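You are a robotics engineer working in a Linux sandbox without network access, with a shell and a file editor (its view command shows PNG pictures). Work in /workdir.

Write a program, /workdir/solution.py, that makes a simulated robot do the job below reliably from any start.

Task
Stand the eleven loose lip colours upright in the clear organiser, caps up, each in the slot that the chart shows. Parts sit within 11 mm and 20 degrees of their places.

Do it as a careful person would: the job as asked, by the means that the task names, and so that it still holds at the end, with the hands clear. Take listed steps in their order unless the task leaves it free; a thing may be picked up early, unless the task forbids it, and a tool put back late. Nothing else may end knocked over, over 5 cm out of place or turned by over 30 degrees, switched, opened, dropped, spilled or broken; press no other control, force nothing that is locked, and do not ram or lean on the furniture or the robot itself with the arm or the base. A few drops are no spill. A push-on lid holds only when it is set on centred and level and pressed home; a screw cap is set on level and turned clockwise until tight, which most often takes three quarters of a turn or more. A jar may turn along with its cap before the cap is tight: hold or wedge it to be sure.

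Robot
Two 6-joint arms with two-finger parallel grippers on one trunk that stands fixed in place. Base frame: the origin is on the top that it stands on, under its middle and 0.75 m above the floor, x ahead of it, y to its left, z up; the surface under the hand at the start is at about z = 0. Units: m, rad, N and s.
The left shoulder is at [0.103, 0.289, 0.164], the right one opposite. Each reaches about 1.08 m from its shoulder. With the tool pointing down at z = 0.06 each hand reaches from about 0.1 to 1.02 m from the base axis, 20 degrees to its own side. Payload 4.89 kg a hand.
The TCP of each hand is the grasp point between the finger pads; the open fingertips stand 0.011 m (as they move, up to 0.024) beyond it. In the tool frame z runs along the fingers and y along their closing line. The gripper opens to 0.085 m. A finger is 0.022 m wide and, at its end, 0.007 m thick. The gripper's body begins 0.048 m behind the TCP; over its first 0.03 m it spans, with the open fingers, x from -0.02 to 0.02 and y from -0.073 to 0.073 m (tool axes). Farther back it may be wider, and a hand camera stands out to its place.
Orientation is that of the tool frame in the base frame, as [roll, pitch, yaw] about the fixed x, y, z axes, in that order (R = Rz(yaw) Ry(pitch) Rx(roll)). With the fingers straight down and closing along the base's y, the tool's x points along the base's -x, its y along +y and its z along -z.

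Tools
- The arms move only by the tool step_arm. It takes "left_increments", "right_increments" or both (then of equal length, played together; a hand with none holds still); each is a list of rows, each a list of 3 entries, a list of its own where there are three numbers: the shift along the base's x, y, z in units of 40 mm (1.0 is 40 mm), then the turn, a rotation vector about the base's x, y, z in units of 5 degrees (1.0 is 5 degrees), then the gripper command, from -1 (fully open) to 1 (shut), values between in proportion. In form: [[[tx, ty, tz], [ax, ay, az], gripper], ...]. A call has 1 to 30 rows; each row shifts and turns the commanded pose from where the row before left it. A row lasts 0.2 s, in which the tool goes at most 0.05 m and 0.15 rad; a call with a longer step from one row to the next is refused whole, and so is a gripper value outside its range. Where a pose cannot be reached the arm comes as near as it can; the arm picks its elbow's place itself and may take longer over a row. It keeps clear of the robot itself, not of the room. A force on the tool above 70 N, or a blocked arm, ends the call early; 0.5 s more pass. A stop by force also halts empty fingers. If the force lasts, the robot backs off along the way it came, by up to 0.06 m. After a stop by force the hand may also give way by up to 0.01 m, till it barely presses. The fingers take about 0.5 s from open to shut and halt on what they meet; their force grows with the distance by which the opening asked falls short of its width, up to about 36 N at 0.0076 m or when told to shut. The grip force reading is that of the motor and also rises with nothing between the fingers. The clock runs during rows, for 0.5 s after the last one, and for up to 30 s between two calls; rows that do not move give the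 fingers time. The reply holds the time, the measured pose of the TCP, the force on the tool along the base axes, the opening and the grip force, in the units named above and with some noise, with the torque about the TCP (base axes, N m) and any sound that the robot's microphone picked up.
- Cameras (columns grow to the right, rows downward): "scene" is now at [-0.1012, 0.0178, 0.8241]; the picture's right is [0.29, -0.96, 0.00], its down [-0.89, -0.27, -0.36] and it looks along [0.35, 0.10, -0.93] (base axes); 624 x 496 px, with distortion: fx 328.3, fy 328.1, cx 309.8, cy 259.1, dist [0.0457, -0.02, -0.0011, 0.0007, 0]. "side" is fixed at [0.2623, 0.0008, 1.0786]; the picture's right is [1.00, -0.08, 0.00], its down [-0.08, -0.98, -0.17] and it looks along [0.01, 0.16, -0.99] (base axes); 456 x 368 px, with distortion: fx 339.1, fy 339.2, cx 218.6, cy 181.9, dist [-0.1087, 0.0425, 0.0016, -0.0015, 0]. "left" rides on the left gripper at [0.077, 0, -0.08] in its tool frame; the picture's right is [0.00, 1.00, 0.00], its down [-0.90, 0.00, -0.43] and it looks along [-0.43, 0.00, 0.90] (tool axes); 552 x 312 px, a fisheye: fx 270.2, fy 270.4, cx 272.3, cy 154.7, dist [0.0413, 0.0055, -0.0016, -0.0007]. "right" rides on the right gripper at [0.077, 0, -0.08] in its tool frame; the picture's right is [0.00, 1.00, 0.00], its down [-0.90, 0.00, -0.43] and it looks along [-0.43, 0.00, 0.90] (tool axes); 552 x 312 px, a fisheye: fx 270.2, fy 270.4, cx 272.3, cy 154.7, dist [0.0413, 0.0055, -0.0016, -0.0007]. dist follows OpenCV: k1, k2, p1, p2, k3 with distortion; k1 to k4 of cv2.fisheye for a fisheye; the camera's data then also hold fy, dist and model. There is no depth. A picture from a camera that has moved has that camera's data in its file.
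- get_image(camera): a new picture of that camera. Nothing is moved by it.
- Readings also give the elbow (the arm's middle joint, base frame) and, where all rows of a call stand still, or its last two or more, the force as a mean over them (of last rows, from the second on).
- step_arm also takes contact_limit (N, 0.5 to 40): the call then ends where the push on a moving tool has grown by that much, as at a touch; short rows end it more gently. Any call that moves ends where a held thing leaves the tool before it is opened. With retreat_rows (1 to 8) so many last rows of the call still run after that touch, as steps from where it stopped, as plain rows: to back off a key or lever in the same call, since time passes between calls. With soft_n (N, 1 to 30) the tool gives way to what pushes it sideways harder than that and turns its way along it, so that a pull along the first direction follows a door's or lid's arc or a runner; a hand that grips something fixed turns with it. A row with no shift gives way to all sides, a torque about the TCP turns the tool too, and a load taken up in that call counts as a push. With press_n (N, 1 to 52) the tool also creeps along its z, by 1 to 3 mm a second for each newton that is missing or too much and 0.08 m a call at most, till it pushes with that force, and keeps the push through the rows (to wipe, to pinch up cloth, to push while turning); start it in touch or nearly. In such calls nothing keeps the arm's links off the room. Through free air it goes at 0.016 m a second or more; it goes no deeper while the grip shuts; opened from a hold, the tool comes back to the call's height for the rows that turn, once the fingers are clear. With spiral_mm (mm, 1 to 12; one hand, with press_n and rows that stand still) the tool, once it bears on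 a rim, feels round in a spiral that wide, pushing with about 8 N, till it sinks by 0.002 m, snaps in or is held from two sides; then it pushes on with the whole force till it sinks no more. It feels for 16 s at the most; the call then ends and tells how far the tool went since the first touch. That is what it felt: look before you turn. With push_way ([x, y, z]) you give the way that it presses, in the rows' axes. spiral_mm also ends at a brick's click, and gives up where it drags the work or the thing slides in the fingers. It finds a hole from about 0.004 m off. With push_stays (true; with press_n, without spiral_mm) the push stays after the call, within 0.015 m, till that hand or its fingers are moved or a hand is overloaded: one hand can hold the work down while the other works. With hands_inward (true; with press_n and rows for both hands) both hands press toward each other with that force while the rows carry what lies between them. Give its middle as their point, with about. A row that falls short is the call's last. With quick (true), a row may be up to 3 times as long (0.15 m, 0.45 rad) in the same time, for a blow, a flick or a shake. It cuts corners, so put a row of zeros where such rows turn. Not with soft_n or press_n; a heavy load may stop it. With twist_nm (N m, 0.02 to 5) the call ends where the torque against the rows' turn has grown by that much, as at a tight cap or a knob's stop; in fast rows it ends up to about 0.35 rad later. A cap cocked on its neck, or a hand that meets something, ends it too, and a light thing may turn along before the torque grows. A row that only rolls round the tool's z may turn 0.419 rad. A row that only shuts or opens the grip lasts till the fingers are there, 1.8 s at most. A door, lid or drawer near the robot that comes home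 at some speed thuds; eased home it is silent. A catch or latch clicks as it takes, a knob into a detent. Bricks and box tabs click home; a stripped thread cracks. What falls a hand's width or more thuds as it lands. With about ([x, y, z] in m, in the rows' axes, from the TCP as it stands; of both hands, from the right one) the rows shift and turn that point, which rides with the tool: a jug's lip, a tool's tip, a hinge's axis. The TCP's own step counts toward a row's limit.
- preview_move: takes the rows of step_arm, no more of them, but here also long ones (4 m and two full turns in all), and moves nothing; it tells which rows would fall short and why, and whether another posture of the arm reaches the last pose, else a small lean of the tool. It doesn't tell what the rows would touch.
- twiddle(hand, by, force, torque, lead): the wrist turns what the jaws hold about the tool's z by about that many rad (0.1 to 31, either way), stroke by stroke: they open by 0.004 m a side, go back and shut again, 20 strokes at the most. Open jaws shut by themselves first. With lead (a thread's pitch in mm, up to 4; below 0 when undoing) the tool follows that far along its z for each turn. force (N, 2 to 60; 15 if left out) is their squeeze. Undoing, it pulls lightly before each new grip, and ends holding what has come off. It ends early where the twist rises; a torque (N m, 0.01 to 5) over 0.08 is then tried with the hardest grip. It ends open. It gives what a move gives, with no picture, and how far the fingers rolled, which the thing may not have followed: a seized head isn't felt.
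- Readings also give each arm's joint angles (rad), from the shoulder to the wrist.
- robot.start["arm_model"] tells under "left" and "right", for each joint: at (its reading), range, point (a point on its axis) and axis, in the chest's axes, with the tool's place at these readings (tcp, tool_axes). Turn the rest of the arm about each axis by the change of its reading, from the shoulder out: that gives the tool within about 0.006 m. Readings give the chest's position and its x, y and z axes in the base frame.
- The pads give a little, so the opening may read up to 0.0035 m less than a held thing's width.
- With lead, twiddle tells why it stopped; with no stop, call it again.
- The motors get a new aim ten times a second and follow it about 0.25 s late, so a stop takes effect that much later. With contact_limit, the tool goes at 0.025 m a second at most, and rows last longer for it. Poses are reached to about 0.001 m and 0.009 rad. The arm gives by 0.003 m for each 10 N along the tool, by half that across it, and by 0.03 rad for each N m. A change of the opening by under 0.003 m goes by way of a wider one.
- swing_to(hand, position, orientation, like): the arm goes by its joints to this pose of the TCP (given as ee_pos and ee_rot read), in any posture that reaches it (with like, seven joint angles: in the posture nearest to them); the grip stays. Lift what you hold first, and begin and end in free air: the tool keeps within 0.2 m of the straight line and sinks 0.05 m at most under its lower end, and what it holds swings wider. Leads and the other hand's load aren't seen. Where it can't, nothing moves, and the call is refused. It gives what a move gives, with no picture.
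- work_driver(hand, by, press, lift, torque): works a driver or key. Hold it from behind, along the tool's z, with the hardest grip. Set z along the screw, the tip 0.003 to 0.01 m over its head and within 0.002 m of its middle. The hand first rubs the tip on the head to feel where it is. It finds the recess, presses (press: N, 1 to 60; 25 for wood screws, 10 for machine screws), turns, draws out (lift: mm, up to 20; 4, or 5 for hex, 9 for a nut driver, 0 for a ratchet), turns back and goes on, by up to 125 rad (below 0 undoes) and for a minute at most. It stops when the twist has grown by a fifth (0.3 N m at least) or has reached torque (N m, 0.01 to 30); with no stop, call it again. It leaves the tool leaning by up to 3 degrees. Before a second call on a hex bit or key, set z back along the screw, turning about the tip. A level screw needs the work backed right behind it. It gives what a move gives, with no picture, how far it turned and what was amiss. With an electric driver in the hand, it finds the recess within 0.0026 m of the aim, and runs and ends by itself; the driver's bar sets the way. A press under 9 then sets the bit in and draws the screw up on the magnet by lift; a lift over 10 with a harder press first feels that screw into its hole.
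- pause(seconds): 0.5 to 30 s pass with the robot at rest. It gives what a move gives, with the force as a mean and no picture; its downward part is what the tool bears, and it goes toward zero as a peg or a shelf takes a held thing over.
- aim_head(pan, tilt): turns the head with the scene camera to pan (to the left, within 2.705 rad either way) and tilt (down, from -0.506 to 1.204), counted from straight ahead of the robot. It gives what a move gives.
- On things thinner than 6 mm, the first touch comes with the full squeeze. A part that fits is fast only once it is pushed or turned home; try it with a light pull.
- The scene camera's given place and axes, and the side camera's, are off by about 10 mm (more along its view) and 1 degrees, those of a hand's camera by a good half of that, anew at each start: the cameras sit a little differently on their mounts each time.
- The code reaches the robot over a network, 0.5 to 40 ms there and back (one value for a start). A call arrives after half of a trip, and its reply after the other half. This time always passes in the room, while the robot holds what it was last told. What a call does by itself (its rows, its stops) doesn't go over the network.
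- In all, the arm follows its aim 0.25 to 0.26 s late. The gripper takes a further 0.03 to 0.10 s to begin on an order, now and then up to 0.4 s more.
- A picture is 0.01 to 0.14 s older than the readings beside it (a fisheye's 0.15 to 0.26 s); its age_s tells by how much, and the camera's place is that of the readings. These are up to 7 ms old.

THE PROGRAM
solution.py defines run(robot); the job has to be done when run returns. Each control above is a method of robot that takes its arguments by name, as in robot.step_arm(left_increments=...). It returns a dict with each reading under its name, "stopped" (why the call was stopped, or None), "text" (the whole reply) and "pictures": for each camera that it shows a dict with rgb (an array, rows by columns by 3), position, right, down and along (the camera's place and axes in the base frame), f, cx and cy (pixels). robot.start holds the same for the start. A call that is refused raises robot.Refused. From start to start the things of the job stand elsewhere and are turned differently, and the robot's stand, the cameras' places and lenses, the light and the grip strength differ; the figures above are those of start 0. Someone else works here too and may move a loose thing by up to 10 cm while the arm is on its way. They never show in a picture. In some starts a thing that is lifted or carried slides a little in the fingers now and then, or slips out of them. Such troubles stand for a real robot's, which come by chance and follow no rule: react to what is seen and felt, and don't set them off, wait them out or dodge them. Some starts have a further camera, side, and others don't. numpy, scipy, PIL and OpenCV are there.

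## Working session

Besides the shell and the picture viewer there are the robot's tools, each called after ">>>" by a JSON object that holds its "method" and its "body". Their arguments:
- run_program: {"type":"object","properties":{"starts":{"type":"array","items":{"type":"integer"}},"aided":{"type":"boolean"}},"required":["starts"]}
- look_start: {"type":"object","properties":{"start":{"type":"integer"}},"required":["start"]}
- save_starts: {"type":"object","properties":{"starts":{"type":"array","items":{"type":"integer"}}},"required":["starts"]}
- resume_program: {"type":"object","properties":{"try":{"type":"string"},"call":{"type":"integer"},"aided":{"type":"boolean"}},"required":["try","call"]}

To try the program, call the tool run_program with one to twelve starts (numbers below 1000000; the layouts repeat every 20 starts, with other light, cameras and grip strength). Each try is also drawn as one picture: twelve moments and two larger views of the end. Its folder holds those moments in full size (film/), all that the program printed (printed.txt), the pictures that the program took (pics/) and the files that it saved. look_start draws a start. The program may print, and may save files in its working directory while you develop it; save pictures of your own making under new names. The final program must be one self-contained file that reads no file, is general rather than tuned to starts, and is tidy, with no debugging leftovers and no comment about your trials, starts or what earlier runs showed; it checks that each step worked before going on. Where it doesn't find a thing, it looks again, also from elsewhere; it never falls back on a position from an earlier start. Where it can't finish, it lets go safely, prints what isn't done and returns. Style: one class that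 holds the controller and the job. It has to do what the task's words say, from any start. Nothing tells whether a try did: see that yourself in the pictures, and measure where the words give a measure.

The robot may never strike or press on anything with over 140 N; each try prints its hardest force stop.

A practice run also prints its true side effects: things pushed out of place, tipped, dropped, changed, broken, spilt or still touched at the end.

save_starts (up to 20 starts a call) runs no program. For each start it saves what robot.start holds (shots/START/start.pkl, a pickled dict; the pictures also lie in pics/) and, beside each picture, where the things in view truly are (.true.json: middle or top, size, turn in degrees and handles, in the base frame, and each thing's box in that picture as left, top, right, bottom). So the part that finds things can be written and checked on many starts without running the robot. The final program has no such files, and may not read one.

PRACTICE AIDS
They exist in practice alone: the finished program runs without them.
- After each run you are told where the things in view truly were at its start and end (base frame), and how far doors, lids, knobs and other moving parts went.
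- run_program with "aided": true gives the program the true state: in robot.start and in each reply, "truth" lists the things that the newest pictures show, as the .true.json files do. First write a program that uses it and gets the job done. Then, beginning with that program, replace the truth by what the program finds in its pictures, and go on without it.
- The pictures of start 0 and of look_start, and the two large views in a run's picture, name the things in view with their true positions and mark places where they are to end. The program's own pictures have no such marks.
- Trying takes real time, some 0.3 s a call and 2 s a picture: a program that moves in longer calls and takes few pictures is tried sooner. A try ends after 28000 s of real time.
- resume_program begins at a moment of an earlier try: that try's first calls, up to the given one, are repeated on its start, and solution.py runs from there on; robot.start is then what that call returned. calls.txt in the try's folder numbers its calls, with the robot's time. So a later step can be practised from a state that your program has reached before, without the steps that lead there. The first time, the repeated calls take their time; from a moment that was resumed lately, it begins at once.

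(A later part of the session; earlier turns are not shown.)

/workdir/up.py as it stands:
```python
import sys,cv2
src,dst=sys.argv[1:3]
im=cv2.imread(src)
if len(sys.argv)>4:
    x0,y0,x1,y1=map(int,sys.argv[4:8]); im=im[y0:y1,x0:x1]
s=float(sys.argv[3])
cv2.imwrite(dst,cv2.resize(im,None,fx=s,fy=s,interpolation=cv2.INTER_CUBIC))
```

View /workdir/tmp/m0.png

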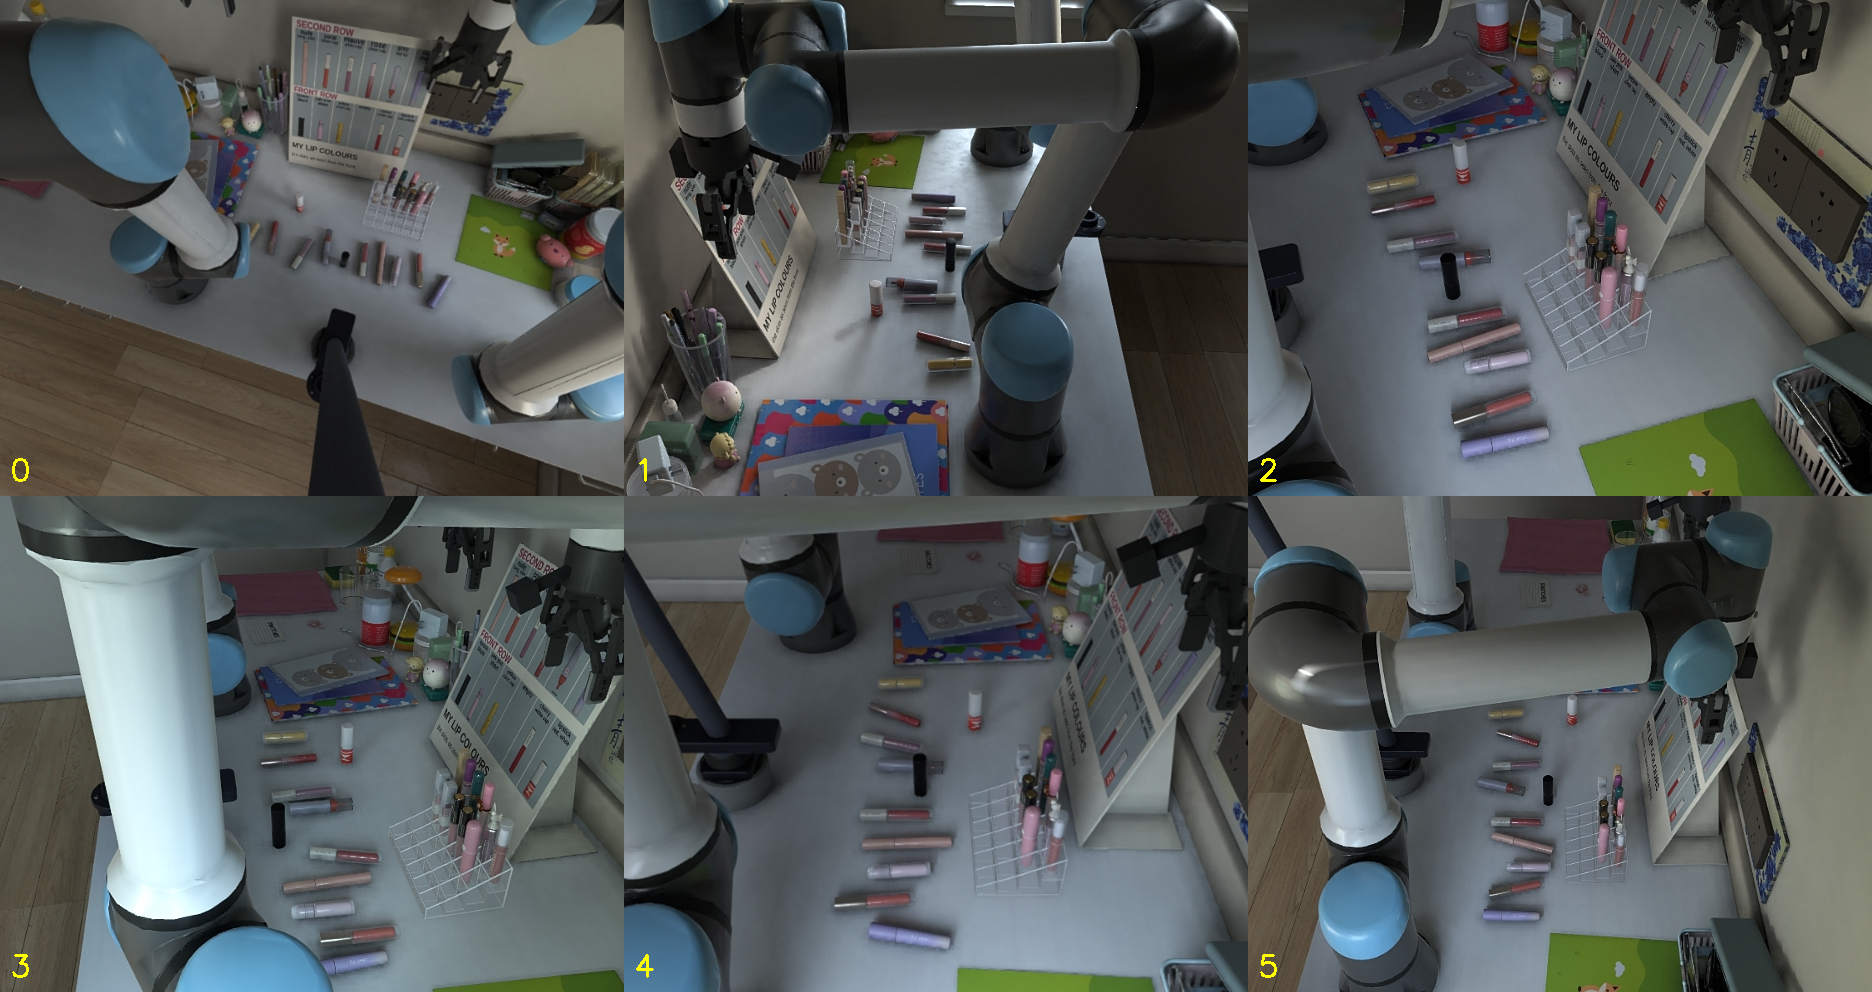

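View /workdir/tmp/m1.png

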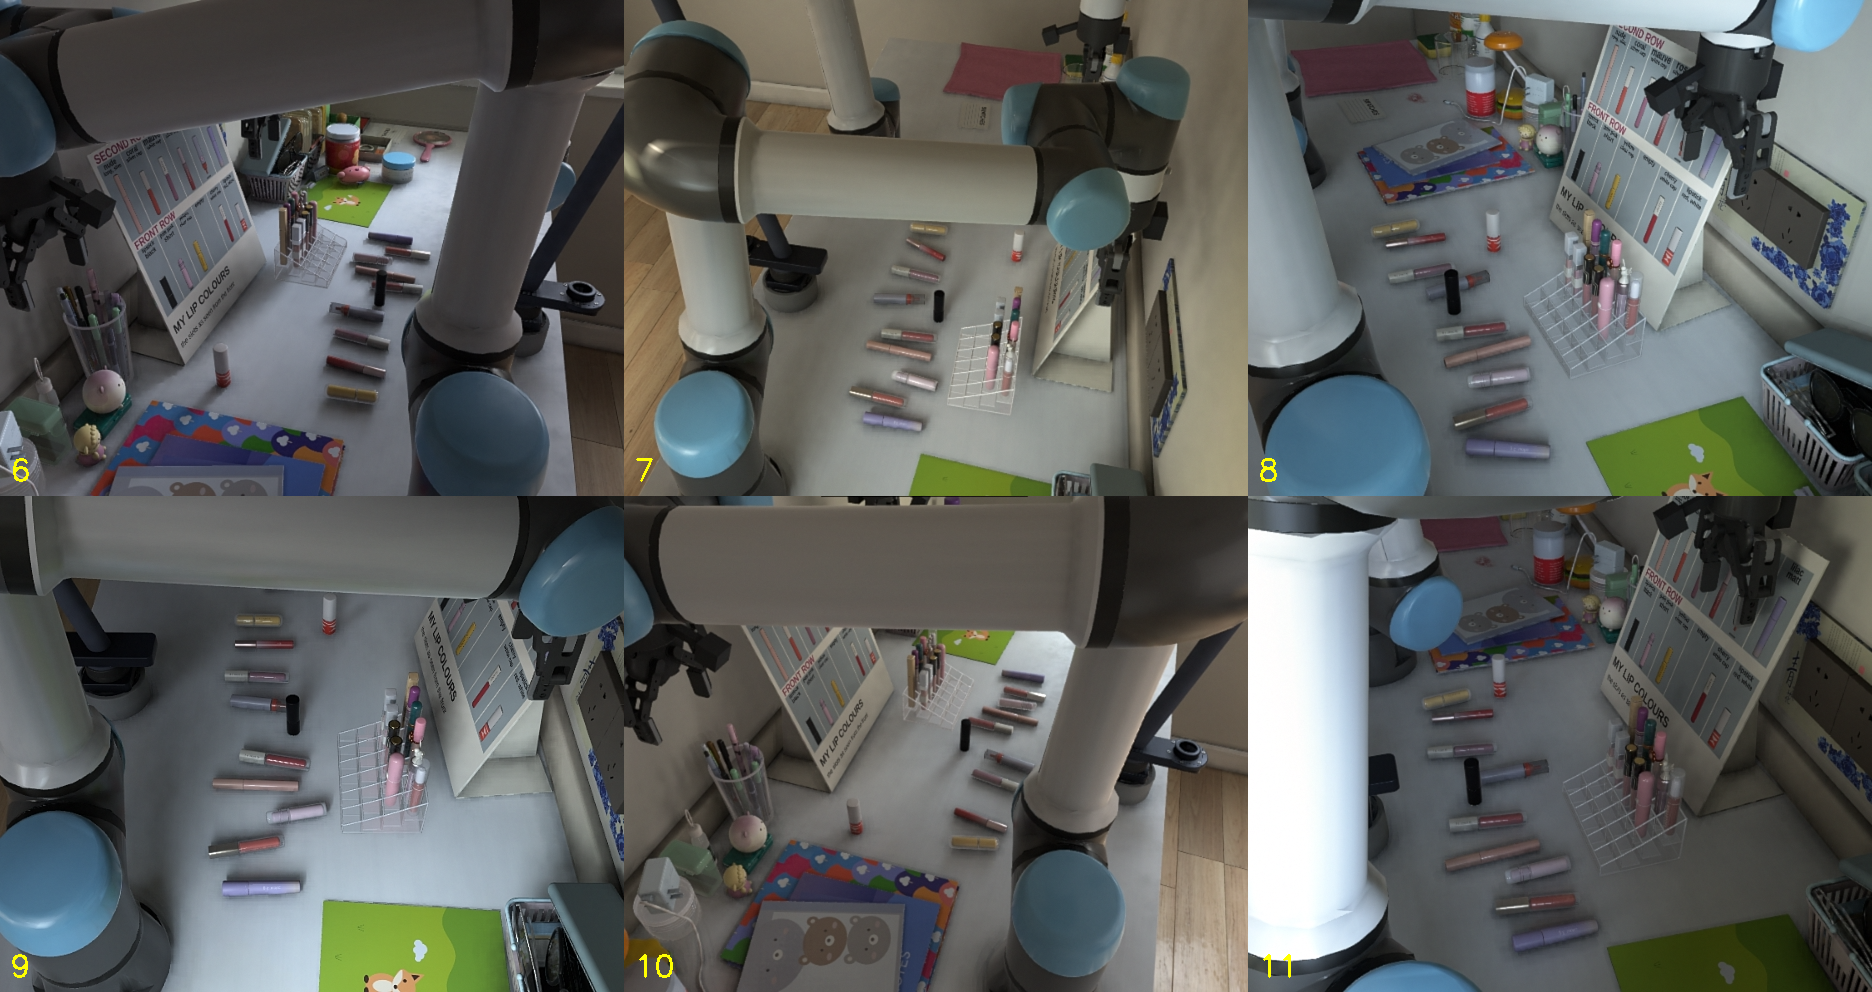

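View /workdir/tmp/m2.png

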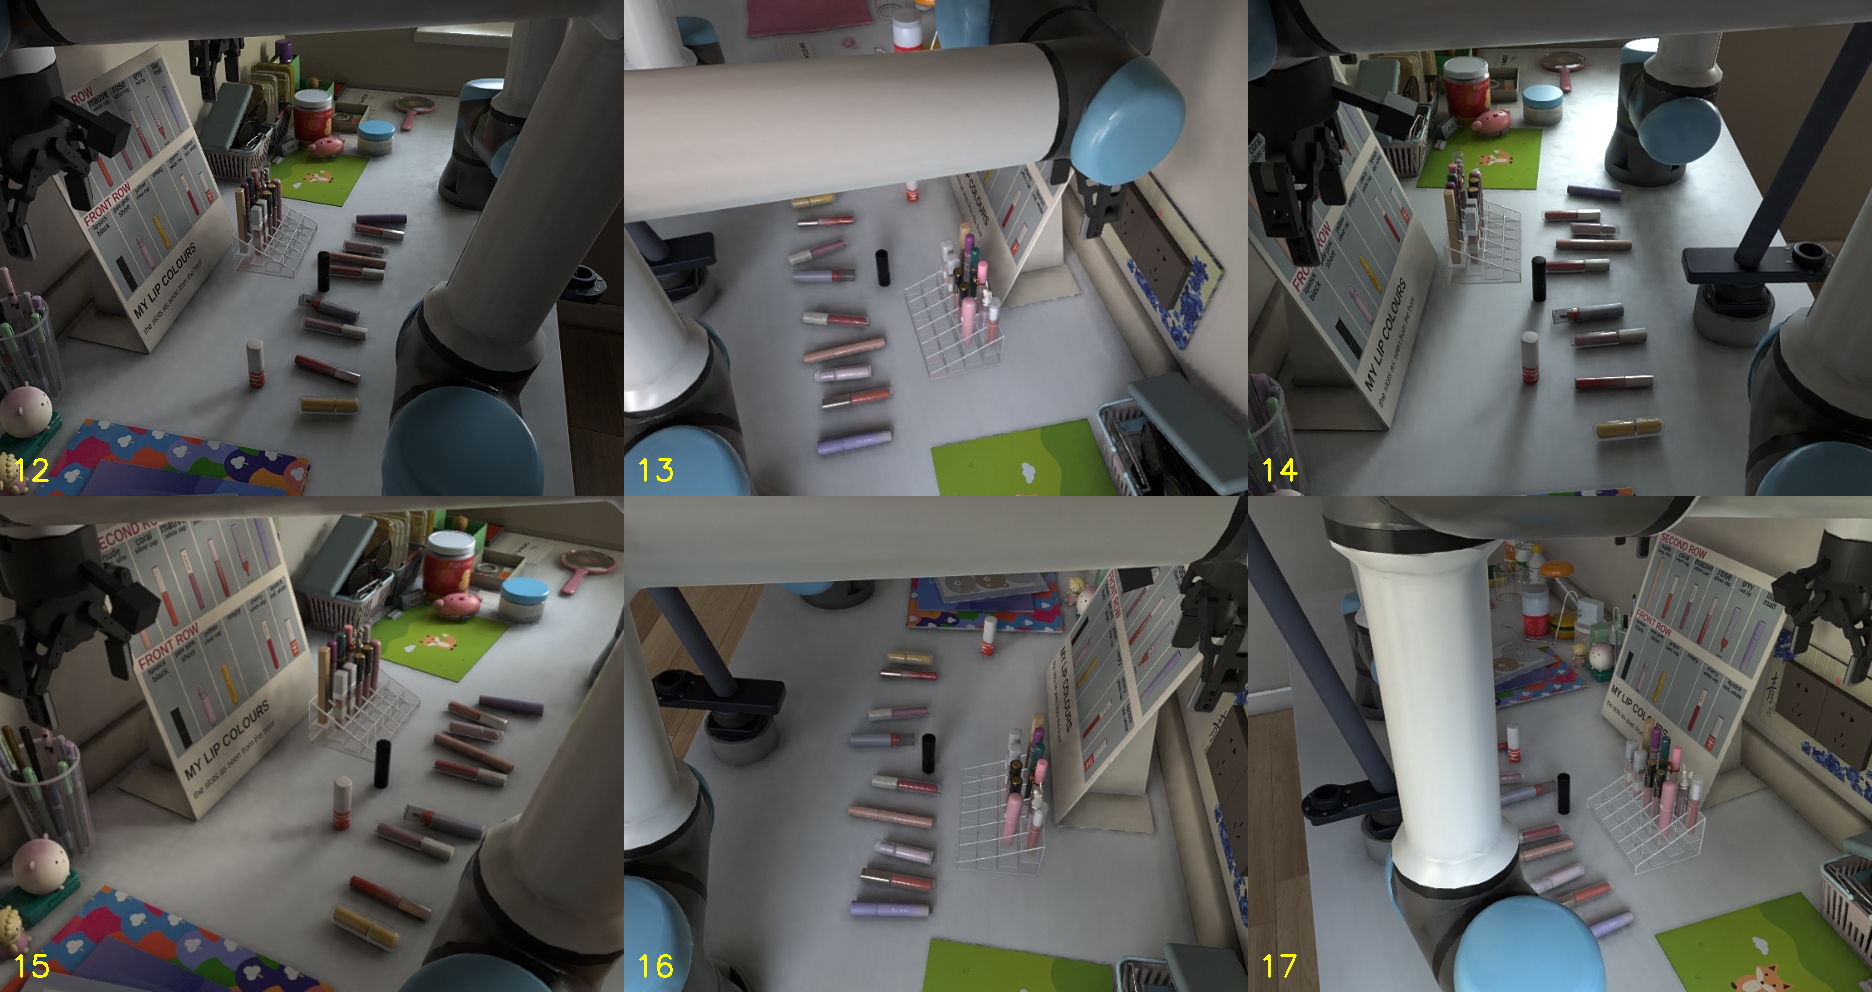

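```bash
cd /workdir; cat > t.py <<'E'
import json,glob,collections,numpy as np
D=collections.defaultdict(dict)
for i in range(20):
    for f in glob.glob(f'shots/{i}/pics/*.true.json'):
        j=json.load(open(f))
        for k in j:
            if k not in('time_s','things'): print(k,j[k])
        for t in j['things']:
            D[t['name']][i]=t
for n,d in D.items():
    c=np.array([t['centre'] for t in d.values()]); y=np.array([t['yaw'] for t in d.values()])
    print(f"{n:32s} n={len(d)} size={list(d.values())[0]['size']} min={c.min(0)} max={c.max(0)} yaw {y.min()}..{y.max()} tilt {set(t['tilt'] for t in d.values())}", set(k for t in d.values() for k in t)-{'name','centre','size','yaw','tilt','foot_top_z','box'}, set(tuple(t['size']) for t in d.values()))
for i in range(20):
    print(i,[ (D[n][i]['centre'][:2],D[n][i]['yaw']) if i in D[n] else None for n in ['beige square lip gloss wand','brick-red lip gloss wand','black lipstick','red and white lipstick']])
E
python3 t.py
```

```text
slim nude lip gloss              n=20 size=[0.013, 0.013, 0.084] min=[ 0.186 -0.171  0.007] max=[ 0.274 -0.059  0.007] yaw -107.0..-83.0 tilt {90} set() {(0.013, 0.013, 0.084)}
coral lip gloss                  n=20 size=[0.014, 0.014, 0.069] min=[ 0.205 -0.269  0.007] max=[ 0.28  -0.154  0.007] yaw -98.0..-75.0 tilt {90} set() {(0.014, 0.014, 0.069)}
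spare mauve lip gloss            n=20 size=[0.015, 0.015, 0.073] min=[0.182 0.026 0.008] max=[0.255 0.137 0.008] yaw -108.0..-77.0 tilt {90} set() {(0.015, 0.015, 0.073)}
rose lip gloss                   n=20 size=[0.013, 0.013, 0.07] min=[0.181 0.103 0.007] max=[0.252 0.231 0.007] yaw -121.0..-78.0 tilt {90} set() {(0.013, 0.013, 0.07)}
grey lip gloss                   n=20 size=[0.017, 0.017, 0.044] min=[ 0.219 -0.032  0.008] max=[0.304 0.089 0.008] yaw -106.0..-77.0 tilt {90} set() {(0.017, 0.017, 0.044)}
lilac lip gloss                  n=20 size=[0.017, 0.017, 0.072] min=[ 0.173 -0.326  0.008] max=[ 0.272 -0.202  0.008] yaw -117.0..-78.0 tilt {89} set() {(0.017, 0.017, 0.072)}
black lipstick                   n=20 size=[0.019, 0.019, 0.028] min=[ 0.127 -0.068  0.014] max=[0.311 0.032 0.014] yaw -176.0..179.0 tilt {0} set() {(0.019, 0.019, 0.028)}
blush pink lip gloss             n=20 size=[0.018, 0.018, 0.06] min=[ 0.173 -0.217  0.009] max=[ 0.287 -0.101  0.009] yaw -102.0..-79.0 tilt {90} set() {(0.018, 0.018, 0.06)}
yellow lip gloss                 n=20 size=[0.022, 0.022, 0.058] min=[0.171 0.161 0.011] max=[0.242 0.285 0.011] yaw -100.0..-74.0 tilt {90} set() {(0.022, 0.022, 0.058)}
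spare cherry lip gloss           n=20 size=[0.015, 0.015, 0.073] min=[ 0.189 -0.13   0.008] max=[ 0.283 -0.014  0.008] yaw -111.0..-83.0 tilt {90} set() {(0.015, 0.015, 0.073)}
red and white lipstick           n=20 size=[0.02, 0.02, 0.03] min=[0.222 0.064 0.015] max=[0.418 0.268 0.015] yaw -170.0..179.0 tilt {0} set() {(0.02, 0.02, 0.03)}
pink rosette lip gloss wand      n=7 size=[0.016, 0.017, 0.09] min=[ 0.427 -0.174  0.102] max=[ 0.427 -0.074  0.102] yaw -90.0..-90.0 tilt {0} set() {(0.016, 0.017, 0.09)}
dark teal lip gloss wand         n=6 size=[0.014, 0.014, 0.091] min=[ 0.377 -0.147  0.103] max=[ 0.427 -0.047  0.103] yaw -90.0..-90.0 tilt {0} set() {(0.014, 0.014, 0.091)}
plum lip gloss wand              n=6 size=[0.013, 0.013, 0.092] min=[ 0.377 -0.122  0.103] max=[ 0.427 -0.022  0.103] yaw -90.0..-90.0 tilt {0} set() {(0.013, 0.013, 0.092)}
brick-red lip gloss wand         n=5 size=[0.017, 0.017, 0.08] min=[ 0.428 -0.23   0.095] max=[ 0.428 -0.13   0.095] yaw -90.0..-90.0 tilt {0} set() {(0.017, 0.017, 0.08)}
beige square lip gloss wand      n=4 size=[0.012, 0.012, 0.093] min=[ 0.377 -0.05   0.103] max=[0.427 0.    0.103] yaw -90.0..-90.0 tilt {0} set() {(0.012, 0.012, 0.093)}Traceback (most recent call last):
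  File "/workdir/t.py", line 11, in <module>
    c=np.array([t['centre'] for t in d.values()]); y=np.array([t['yaw'] for t in d.values()])
                                                               ~^^^^^^^
KeyError: 'yaw'
```

>>> {"method": "look_start", "body": {"start": 4}}

```text
clock: 0.0
left_ee_pos: [0.4934, 0.2669, 0.3509]
left_ee_rot: [-3.142, 0.0, -3.142]
left_contact_force: [0.8, 0.2, 0.5]
left_moment: [0.01, 0.0, 0.02]
left_grip_width: 0.0853
left_finger_force: 0.0
left_joint angles: [0.044, -0.124, 0.0, 1.676, 1.553, 1.571, 0.044]
left_elbow: [0.0068, 0.4177, 0.5869]
right_ee_pos: [0.5268, -0.1924, 0.3398]
right_ee_rot: [3.14, 0.0, -3.142]
right_contact_force: [0.5, -0.3, 0.4]
right_moment: [-0.01, 0.02, -0.04]
right_grip_width: 0.0851
right_finger_force: 0.0
right_joint angles: [0.192, 0.023, 0.0, 1.566, 1.588, 1.569, 0.192]
right_elbow: [0.0675, -0.4078, 0.591]
chest position: [0.0001, -0.0, 0.164]
chest axes: [[1.0, 0.0, 0.0], [0.0, 1.0, 0.0], [0.0, 0.0, 1.0]]
pictures: runs/002_start4/pics/000_scene.png, runs/002_start4/pics/000_right.png, runs/002_start4/pics/000_left.png, runs/002_start4/pics/000_side.png
```

```bash
cd /workdir; sed -i "s/t\['yaw'\] for/t.get('yaw',0) for/; s/t\['tilt'\]/t.get('tilt')/; s/\['yaw'\]) if/.get('yaw')) if/" t.py; python3 t.py | tail -32; python3 up.py runs/002_start4/pics/000_scene.png tmp/a.png 2
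```

```text
slim nude lip gloss              n=20 size=[0.013, 0.013, 0.084] min=[ 0.186 -0.171  0.007] max=[ 0.274 -0.059  0.007] yaw -107.0..-83.0 tilt {90} set() {(0.013, 0.013, 0.084)}
coral lip gloss                  n=20 size=[0.014, 0.014, 0.069] min=[ 0.205 -0.269  0.007] max=[ 0.28  -0.154  0.007] yaw -98.0..-75.0 tilt {90} set() {(0.014, 0.014, 0.069)}
spare mauve lip gloss            n=20 size=[0.015, 0.015, 0.073] min=[0.182 0.026 0.008] max=[0.255 0.137 0.008] yaw -108.0..-77.0 tilt {90} set() {(0.015, 0.015, 0.073)}
rose lip gloss                   n=20 size=[0.013, 0.013, 0.07] min=[0.181 0.103 0.007] max=[0.252 0.231 0.007] yaw -121.0..-78.0 tilt {90} set() {(0.013, 0.013, 0.07)}
grey lip gloss                   n=20 size=[0.017, 0.017, 0.044] min=[ 0.219 -0.032  0.008] max=[0.304 0.089 0.008] yaw -106.0..-77.0 tilt {90} set() {(0.017, 0.017, 0.044)}
lilac lip gloss                  n=20 size=[0.017, 0.017, 0.072] min=[ 0.173 -0.326  0.008] max=[ 0.272 -0.202  0.008] yaw -117.0..-78.0 tilt {89} set() {(0.017, 0.017, 0.072)}
black lipstick                   n=20 size=[0.019, 0.019, 0.028] min=[ 0.127 -0.068  0.014] max=[0.311 0.032 0.014] yaw -176.0..179.0 tilt {0} set() {(0.019, 0.019, 0.028)}
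blush pink lip gloss             n=20 size=[0.018, 0.018, 0.06] min=[ 0.173 -0.217  0.009] max=[ 0.287 -0.101  0.009] yaw -102.0..-79.0 tilt {90} set() {(0.018, 0.018, 0.06)}
yellow lip gloss                 n=20 size=[0.022, 0.022, 0.058] min=[0.171 0.161 0.011] max=[0.242 0.285 0.011] yaw -100.0..-74.0 tilt {90} set() {(0.022, 0.022, 0.058)}
spare cherry lip gloss           n=20 size=[0.015, 0.015, 0.073] min=[ 0.189 -0.13   0.008] max=[ 0.283 -0.014  0.008] yaw -111.0..-83.0 tilt {90} set() {(0.015, 0.015, 0.073)}
red and white lipstick           n=20 size=[0.02, 0.02, 0.03] min=[0.222 0.064 0.015] max=[0.418 0.268 0.015] yaw -170.0..179.0 tilt {0} set() {(0.02, 0.02, 0.03)}
pink rosette lip gloss wand      n=7 size=[0.016, 0.017, 0.09] min=[ 0.427 -0.174  0.102] max=[ 0.427 -0.074  0.102] yaw -90.0..-90.0 tilt {0} set() {(0.016, 0.017, 0.09)}
dark teal lip gloss wand         n=6 size=[0.014, 0.014, 0.091] min=[ 0.377 -0.147  0.103] max=[ 0.427 -0.047  0.103] yaw -90.0..-90.0 tilt {0} set() {(0.014, 0.014, 0.091)}
plum lip gloss wand              n=6 size=[0.013, 0.013, 0.092] min=[ 0.377 -0.122  0.103] max=[ 0.427 -0.022  0.103] yaw -90.0..-90.0 tilt {0} set() {(0.013, 0.013, 0.092)}
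brick-red lip gloss wand         n=5 size=[0.017, 0.017, 0.08] min=[ 0.428 -0.23   0.095] max=[ 0.428 -0.13   0.095] yaw -90.0..-90.0 tilt {0} set() {(0.017, 0.017, 0.08)}
beige square lip gloss wand      n=4 size=[0.012, 0.012, 0.093] min=[ 0.377 -0.05   0.103] max=[0.427 0.    0.103] yaw -90.0..-90.0 tilt {0} set() {(0.012, 0.012, 0.093)}Traceback (most recent call last):
  File "/workdir/t.py", line 12, in <module>
    print(f"{n:32s} n={len(d)} size={list(d.values())[0]['size']} min={c.min(0)} max={c.max(0)} yaw {y.min()}..{y.max()} tilt {set(t.get('tilt') for t in d.values())}", set(k for t in d.values() for k in t)-{'name','centre','size','yaw','tilt','foot_top_z','box'}, set(tuple(t['size']) for t in d.values()))
                                     ~~~~~~~~~~~~~~~~~~~^^^^^^^^
KeyError: 'size'
```

View /workdir/tmp/a.png

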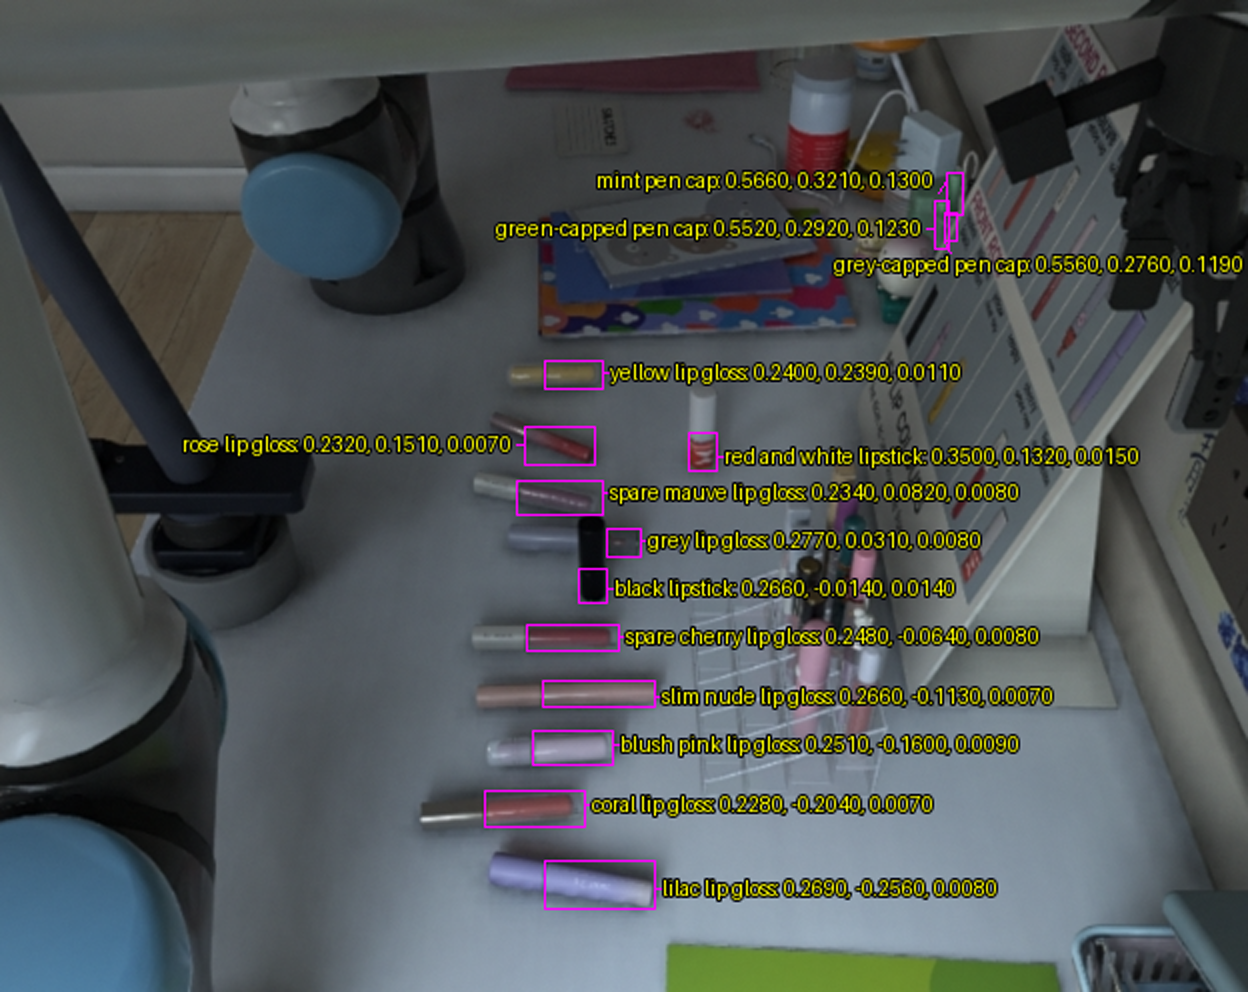

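```bash
cd /workdir; cat > t.py <<'E'
import json,glob,collections,numpy as np
D=collections.defaultdict(dict)
for i in range(20):
    for f in glob.glob(f'shots/{i}/pics/*.true.json'):
        j=json.load(open(f))
        for t in j['things']:
            D[t['name']][i]=t
for n,d in list(D.items())[16:]:
    print(n,len(d),list(d.items())[0])
names=list(D)[:11]
for i in range(20):
    o=sorted(names,key=lambda n:D[n][i]['centre'][1])
    print(i,' '.join(f"{n.split()[-3 if 'gloss' in n else 0][:5]}({D[n][i]['centre'][0]*1000:.0f},{D[n][i]['centre'][1]*1000:.0f},{D[n][i]['yaw']+90:.0f})" for n in o), [D[n][i]['centre'] for n in ['pink rosette lip gloss wand'] if i in D[n]])
E
python3 t.py; cat > m2.py <<'E'
import pickle,cv2,numpy as np,json
ims=[]
for i in range(20):
    s=pickle.load(open(f'shots/{i}/start.pkl','rb'))
    p=s['pictures'].get('side')
    if p is None: continue
    im=cv2.resize(p['rgb'][:,:,::-1].copy(),(380,306))
    cv2.putText(im,str(i),(10,290),0,1,(0,255,255),2)
    ims.append(im)
cv2.imwrite('tmp/a.png',np.vstack([np.hstack(ims[k:k+5]) for k in range(0,20,5)]))
E
python3 m2.py
```

```text
grey-blue click pen button 14 (1, {'name': 'grey-blue click pen button', 'centre': [0.548, 0.376, 0.168], 'handles': [[0.548, 0.378, 0.184]], 'moves': 'slides', 'axis': [-0.03, -0.08, -1.0], 'now': -0.0, 'shut_open': [0.0, 0.005]})
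white and lime pen button 11 (1, {'name': 'white and lime pen button', 'centre': [0.564, 0.363, 0.166], 'handles': [[0.565, 0.364, 0.18]], 'moves': 'slides', 'axis': [-0.07, -0.05, -1.0], 'now': -0.0, 'shut_open': [0.0, 0.005], 'box': [286, 219, 292, 227]})
mint pen cap 12 (1, {'name': 'mint pen cap', 'centre': [0.516, 0.371, 0.13], 'size': [0.009, 0.009, 0.042], 'yaw': -59.0, 'tilt': 5, 'foot_top_z': [0.109, 0.151], 'box': [288, 157, 301, 178]})
green-capped pen cap 9 (1, {'name': 'green-capped pen cap', 'centre': [0.502, 0.342, 0.123], 'size': [0.009, 0.009, 0.042], 'yaw': -59.0, 'tilt': 5, 'foot_top_z': [0.102, 0.144], 'box': [266, 145, 274, 163]})
grey-capped pen cap 7 (1, {'name': 'grey-capped pen cap', 'centre': [0.507, 0.326, 0.119], 'size': [0.009, 0.009, 0.042], 'yaw': -59.0, 'tilt': 5, 'foot_top_z': [0.098, 0.14], 'box': [251, 147, 262, 166]})
gold pen cap 7 (3, {'name': 'gold pen cap', 'centre': [0.568, 0.296, 0.148], 'size': [0.009, 0.009, 0.042], 'yaw': -59.0, 'tilt': 5, 'foot_top_z': [0.127, 0.169], 'box': [287, 203, 299, 240]})
lilac highlighter pen cap 4 (4, {'name': 'lilac highlighter pen cap', 'centre': [0.57, 0.265, 0.123], 'size': [0.011, 0.011, 0.042], 'yaw': -58.0, 'tilt': 4, 'foot_top_z': [0.102, 0.145], 'box': [264, 147, 275, 168]})
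black gel pen cap 4 (5, {'name': 'black gel pen cap', 'centre': [0.615, 0.23, 0.138], 'size': [0.009, 0.009, 0.042], 'yaw': -59.0, 'tilt': 5, 'foot_top_z': [0.117, 0.159], 'box': [211, 131, 225, 155]})
short black pen cap 1 (7, {'name': 'short black pen cap', 'centre': [0.581, 0.325, 0.123], 'size': [0.009, 0.009, 0.042], 'yaw': -58.0, 'tilt': 5, 'foot_top_z': [0.102, 0.144], 'box': [267, 168, 276, 187]})
dove-topped lip gloss wand 2 (9, {'name': 'dove-topped lip gloss wand', 'centre': [0.428, -0.204, 0.093], 'size': [0.023, 0.018, 0.083], 'yaw': -90.0, 'tilt': 0, 'foot_top_z': [0.052, 0.134], 'box': [0, 28, 32, 53]})
lip colour chart 1 (11, {'name': 'lip colour chart', 'centre': [0.495, 0.083, 0.17], 'size': [0.32, 0.135, 0.34], 'yaw': -85.0, 'tilt': 0, 'foot_top_z': [0.0, 0.34], 'box': [-51, 29, 104, 175]})
0 lilac(226,-218,-19) coral(273,-154,12) pink(244,-101,1) nude(263,-59,7) cherr(258,-14,7) black(215,32,220) grey(273,89,9) mauve(226,137,-13) red(336,190,57) rose(243,231,11) yello(230,285,-8) [[0.427, -0.074, 0.102]]
1 lilac(225,-202,-5) coral(205,-154,1) pink(232,-114,-2) nude(222,-71,0) cherr(192,-27,-4) black(169,28,269) grey(265,84,-2) mauve(219,124,5) red(296,160,61) rose(186,223,-16) yello(173,282,8) []
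2 lilac(251,-260,-7) coral(255,-215,0) pink(272,-157,-7) nude(262,-115,3) cherr(261,-79,-6) black(241,-24,199) grey(284,26,-12) mauve(240,82,-6) rose(228,172,-2) red(318,208,199) yello(222,224,-2) []
3 lilac(186,-245,2) coral(214,-210,-2) pink(173,-162,-4) nude(195,-116,0) cherr(228,-76,-18) black(127,-24,56) grey(228,38,-3) mauve(195,76,0) red(270,160,185) rose(185,172,-1) yello(188,238,-4) []
4 lilac(269,-256,-10) coral(228,-204,5) pink(251,-160,4) nude(266,-113,2) cherr(248,-64,0) black(266,-14,-67) grey(277,31,-5) mauve(234,82,-18) red(350,132,109) rose(232,151,-31) yello(240,239,3) []
5 lilac(258,-313,-1) coral(266,-256,15) pink(280,-215,1) nude(274,-166,-17) cherr(260,-114,-2) black(302,-57,142) grey(233,-32,-16) mauve(251,34,5) rose(246,109,-22) red(349,171,44) yello(216,186,7) []
6 lilac(267,-248,-1) coral(227,-200,2) pink(283,-153,4) nude(256,-110,-1) cherr(225,-71,7) black(232,-21,-86) grey(290,25,1) mauve(255,89,-4) rose(245,158,-3) yello(236,221,7) red(418,249,-14) [[0.427, -0.124, 0.102]]
7 lilac(270,-248,1) coral(237,-206,-4) pink(284,-162,-8) nude(251,-102,-4) cherr(258,-64,3) black(288,-8,96) grey(233,26,10) mauve(238,93,-7) rose(239,167,-27) red(414,187,-5) yello(234,233,2) []
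8 lilac(234,-325,-27) coral(241,-263,-2) pink(261,-215,-12) nude(272,-161,-1) cherr(263,-119,-12) black(239,-58,254) grey(286,-10,6) mauve(233,36,-4) red(343,64,130) rose(243,123,-7) yello(220,166,-2) [[0.427, -0.174, 0.102]]
9 lilac(248,-326,2) coral(228,-266,11) pink(287,-217,11) nude(237,-170,-2) cherr(259,-130,-11) black(270,-68,224) grey(249,-24,-8) mauve(226,36,-3) rose(232,111,0) red(326,151,138) yello(220,164,-1) [[0.427, -0.174, 0.102]]
10 lilac(253,-260,2) coral(241,-199,-2) pink(239,-154,6) nude(252,-116,-3) cherr(283,-72,-1) black(296,4,62) grey(230,14,-7) mauve(230,71,-8) rose(229,171,-6) yello(224,228,16) red(408,260,-80) [[0.427, -0.124, 0.102]]
11 lilac(223,-214,0) coral(218,-169,-8) pink(225,-120,2) nude(186,-79,2) cherr(189,-24,-7) black(166,28,93) grey(256,65,0) mauve(182,130,-8) rose(195,217,-6) yello(177,267,8) red(253,268,246) []
12 lilac(238,-252,12) coral(240,-209,-4) pink(245,-148,0) nude(269,-112,0) cherr(255,-71,5) black(281,-24,61) grey(285,24,-10) mauve(254,72,-2) rose(242,154,-9) red(315,201,269) yello(222,224,14) [[0.427, -0.124, 0.102]]
13 lilac(231,-310,-3) coral(248,-249,-3) pink(230,-207,-8) nude(245,-166,0) cherr(239,-114,-21) black(311,-50,-77) grey(245,-24,-14) mauve(231,41,10) rose(252,103,-10) red(399,129,-47) yello(237,161,-1) [[0.427, -0.174, 0.102]]
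14 lilac(173,-322,-17) coral(220,-251,1) pink(178,-209,-5) nude(190,-171,-3) cherr(218,-116,2) black(258,-53,167) grey(219,-8,8) mauve(182,37,6) red(270,97,74) rose(181,110,2) yello(171,182,6) []
15 lilac(228,-258,9) coral(269,-211,-7) pink(249,-165,8) nude(243,-124,-8) cherr(231,-73,6) black(310,-1,146) grey(235,37,8) mauve(244,81,1) red(318,95,244) rose(229,173,-1) yello(232,225,-2) []
16 lilac(272,-260,4) coral(280,-221,-5) pink(276,-180,-9) nude(258,-124,-6) cherr(271,-67,-5) black(285,-27,197) grey(236,21,6) mauve(243,82,13) rose(245,172,0) yello(242,210,-1) red(363,251,156) []
17 lilac(211,-261,5) coral(214,-203,2) pink(191,-163,8) nude(187,-105,-2) cherr(194,-69,-3) black(249,-29,124) grey(234,28,1) mauve(183,79,-13) red(222,131,51) rose(195,172,0) yello(184,210,5) []
18 lilac(261,-247,2) coral(232,-210,1) pink(241,-159,-9) nude(240,-118,2) cherr(274,-74,-2) black(295,-24,61) grey(304,38,13) mauve(237,84,-9) rose(226,171,-14) yello(230,220,1) red(406,231,-32) []
19 lilac(269,-308,9) coral(276,-269,-3) pink(229,-212,3) nude(250,-162,-6) cherr(265,-118,3) black(242,-60,20) grey(271,-24,0) mauve(254,26,-1) rose(226,107,12) yello(237,161,-10) red(317,186,120) []
```

View /workdir/tmp/a.png

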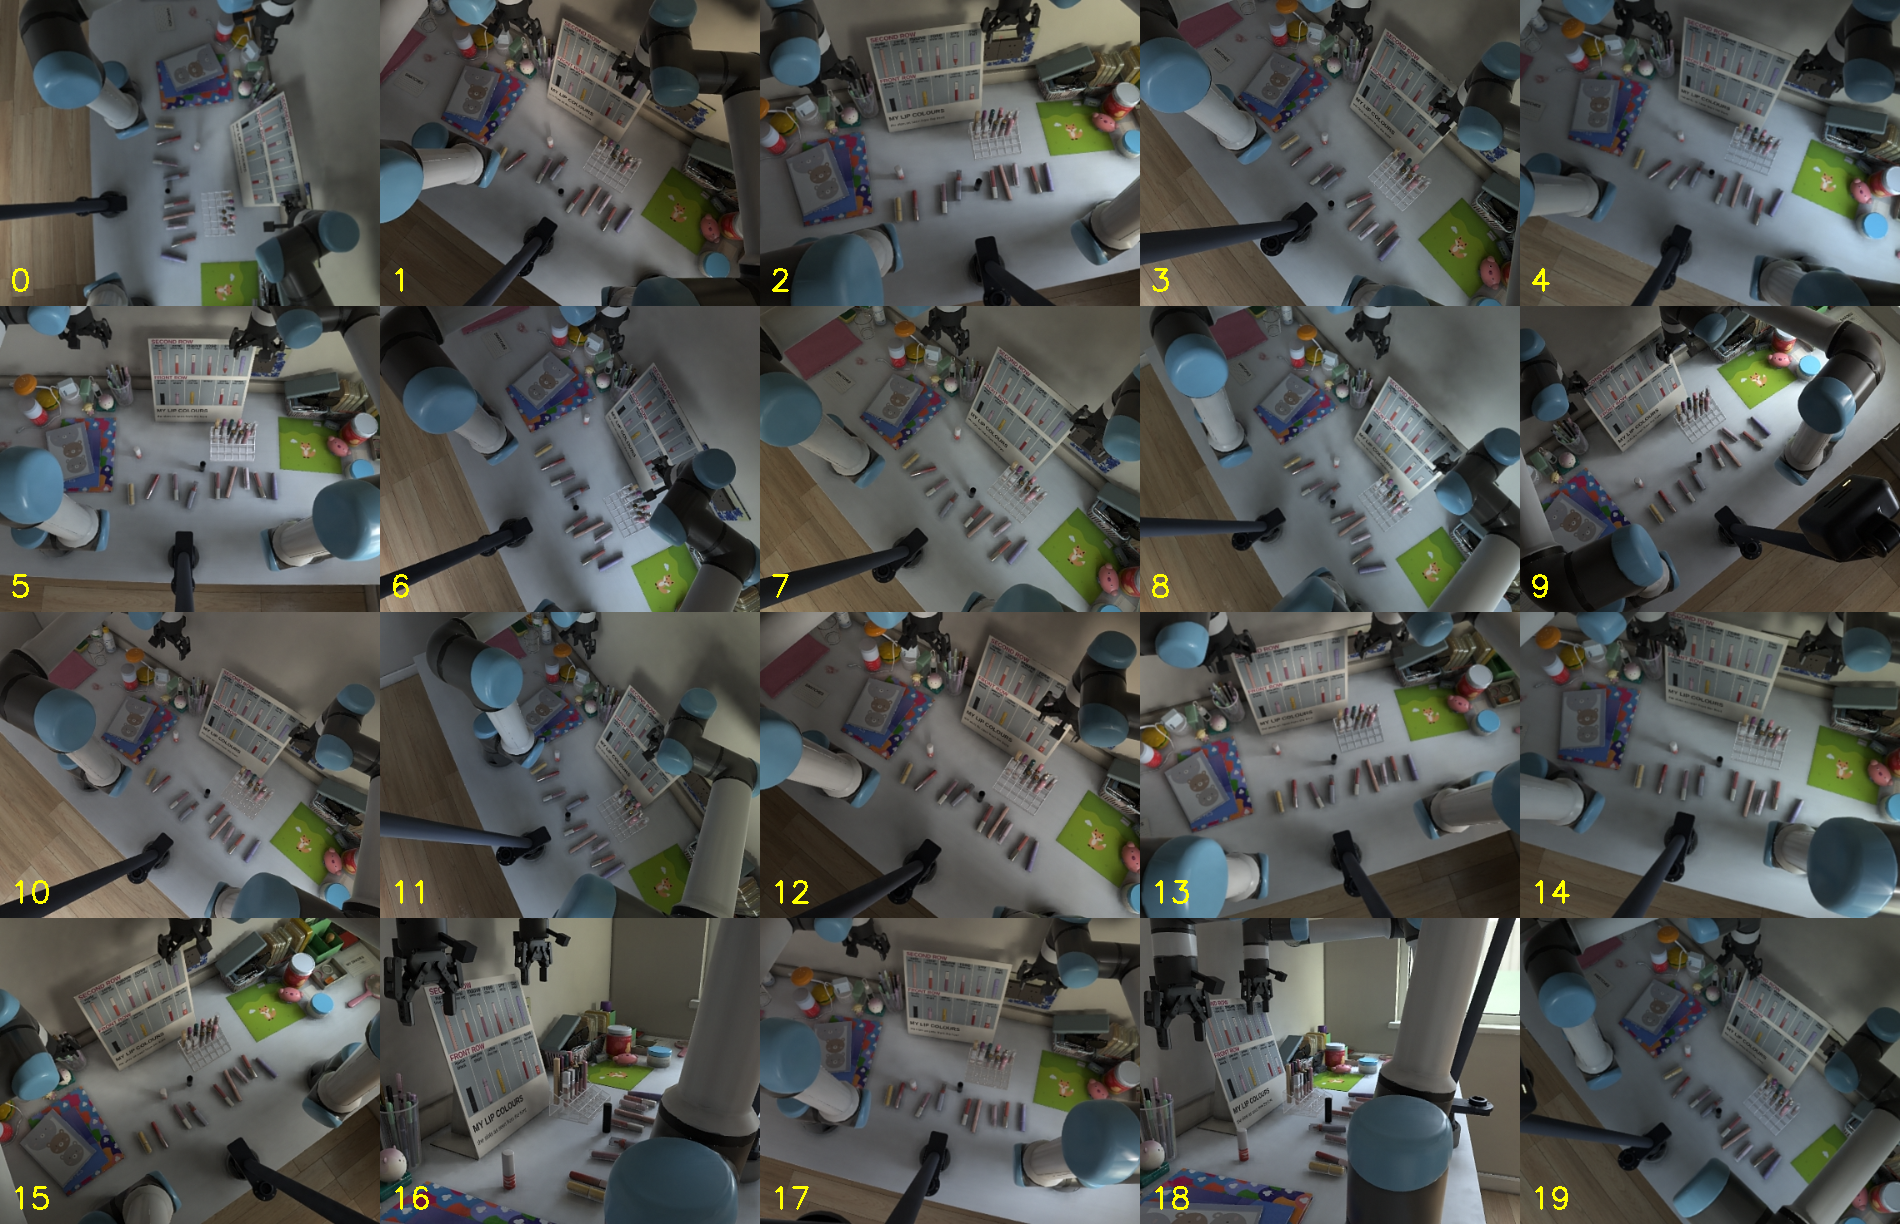

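```bash
cd /workdir; cat > explib.py <<'E'
import numpy as np, pickle, time, os, cv2
from scipy.spatial.transform import Rotation as Rot
DOWN=np.diag([-1.,1.,-1.])
def Rx(a): return Rot.from_euler('x',a,degrees=True).as_matrix()
def Ry(a): return Rot.from_euler('y',a,degrees=True).as_matrix()
def Rz(a): return Rot.from_euler('z',a,degrees=True).as_matrix()
class X:
    def __init__(s,robot):
        s.r=robot; s.st=dict(robot.start); s.g={'left':-1,'right':-1}; s.n=0
    def upd(s,r):
        s.st.update(r); return r
    def pose(s,h):
        return np.array(s.st[h+'_ee_pos']),Rot.from_euler('xyz',s.st[h+'_ee_rot']).as_matrix()
    def rows(s,h,p,R,v=0.04,w=0.13):
        p0,R0=s.pose(h); d=np.array(p)-p0; rv=Rot.from_matrix(R@R0.T).as_rotvec()
        n=int(max(1,np.ceil(np.linalg.norm(d)/v),np.ceil(np.linalg.norm(rv)/w)))
        return [[(d/n/0.04).tolist(),(np.degrees(rv)/n/5).tolist(),s.g[h]]]*n
    def go(s,h,p,R,v=0.04,w=0.13,**k):
        rows=s.rows(h,p,R,v,w); t=time.time()
        for i in range(0,len(rows),30):
            r=s.upd(s.r.step_arm(**{h+'_increments':rows[i:i+30]},**k))
            if r['stopped']: break
        p1,R1=s.pose(h)
        print('go',h,np.round(p,4),'err',np.round((p1-p)*1000,1),np.round(np.degrees(Rot.from_matrix(R1@R.T).as_rotvec()),2),'stop',r['stopped'],'q',s.st[h+'_joint angles'],'F',s.st[h+'_contact_force'],'t %.1f'%(time.time()-t),list(r.get('pictures',{})))
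        return r
    def grip(s,h,w,n=3):
        s.g[h]=float(np.clip(1-2*w/0.085,-1,1))
        r=s.upd(s.r.step_arm(**{h+'_increments':[[[0,0,0],[0,0,0],s.g[h]]]*n}))
        print('grip',h,w,s.st[h+'_grip_width'],s.st[h+'_finger_force'],s.st[h+'_contact_force'],r['stopped'])
        return r
    def pic(s,c,name=None):
        t=time.time(); r=s.upd(s.r.get_image(camera=c)); s.n+=1
        pickle.dump(r,open(f'{name or "p%02d"%s.n}.pkl','wb'))
        print('pic',c,name or s.n,'%.1f'%(time.time()-t))
        return r
E
cat explib.py > solution.py; cat >> solution.py <<'E'
def run(robot):
    x=X(robot); print(os.getcwd(), os.cpu_count())
    print([t['name'] for t in robot.start['truth']])
    r=x.go('right',[0.45,-0.15,0.40],DOWN); print(r['text'])
    x.go('right',[0.35,-0.45,0.40],DOWN)
    x.go('left',[0.35,0.35,0.42],DOWN)
    x.go('left',[0.22,0.15,0.22],DOWN); r=x.pic('left'); print(r['text']); print([k for k in r]); print(r.get('truth'))
    x.go('left',[0.22,-0.08,0.22],DOWN); x.pic('left')
    x.go('left',[0.32,-0.065,0.20],DOWN); x.pic('left')
    x.go('left',[0.38,-0.065,0.20],Ry(20)@DOWN); x.pic('left')
    x.go('left',[0.33,-0.065,0.16],Ry(-45)@DOWN); x.pic('left'); x.pic('scene'); x.pic('side')
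    x.go('left',[0.33,-0.065,0.11],Ry(-45)@DOWN); x.pic('left')
    x.go('left',[0.33,0.12,0.25],Ry(-45)@DOWN); x.pic('left')
    x.grip('left',0.015); x.pic('left')
    x.grip('left',0.0); x.pic('left')
    print(robot.preview_move(left_increments=[[[-5,-3,-6],[0,0,0],1]])['text'])
E
```

```text
(no output)
```

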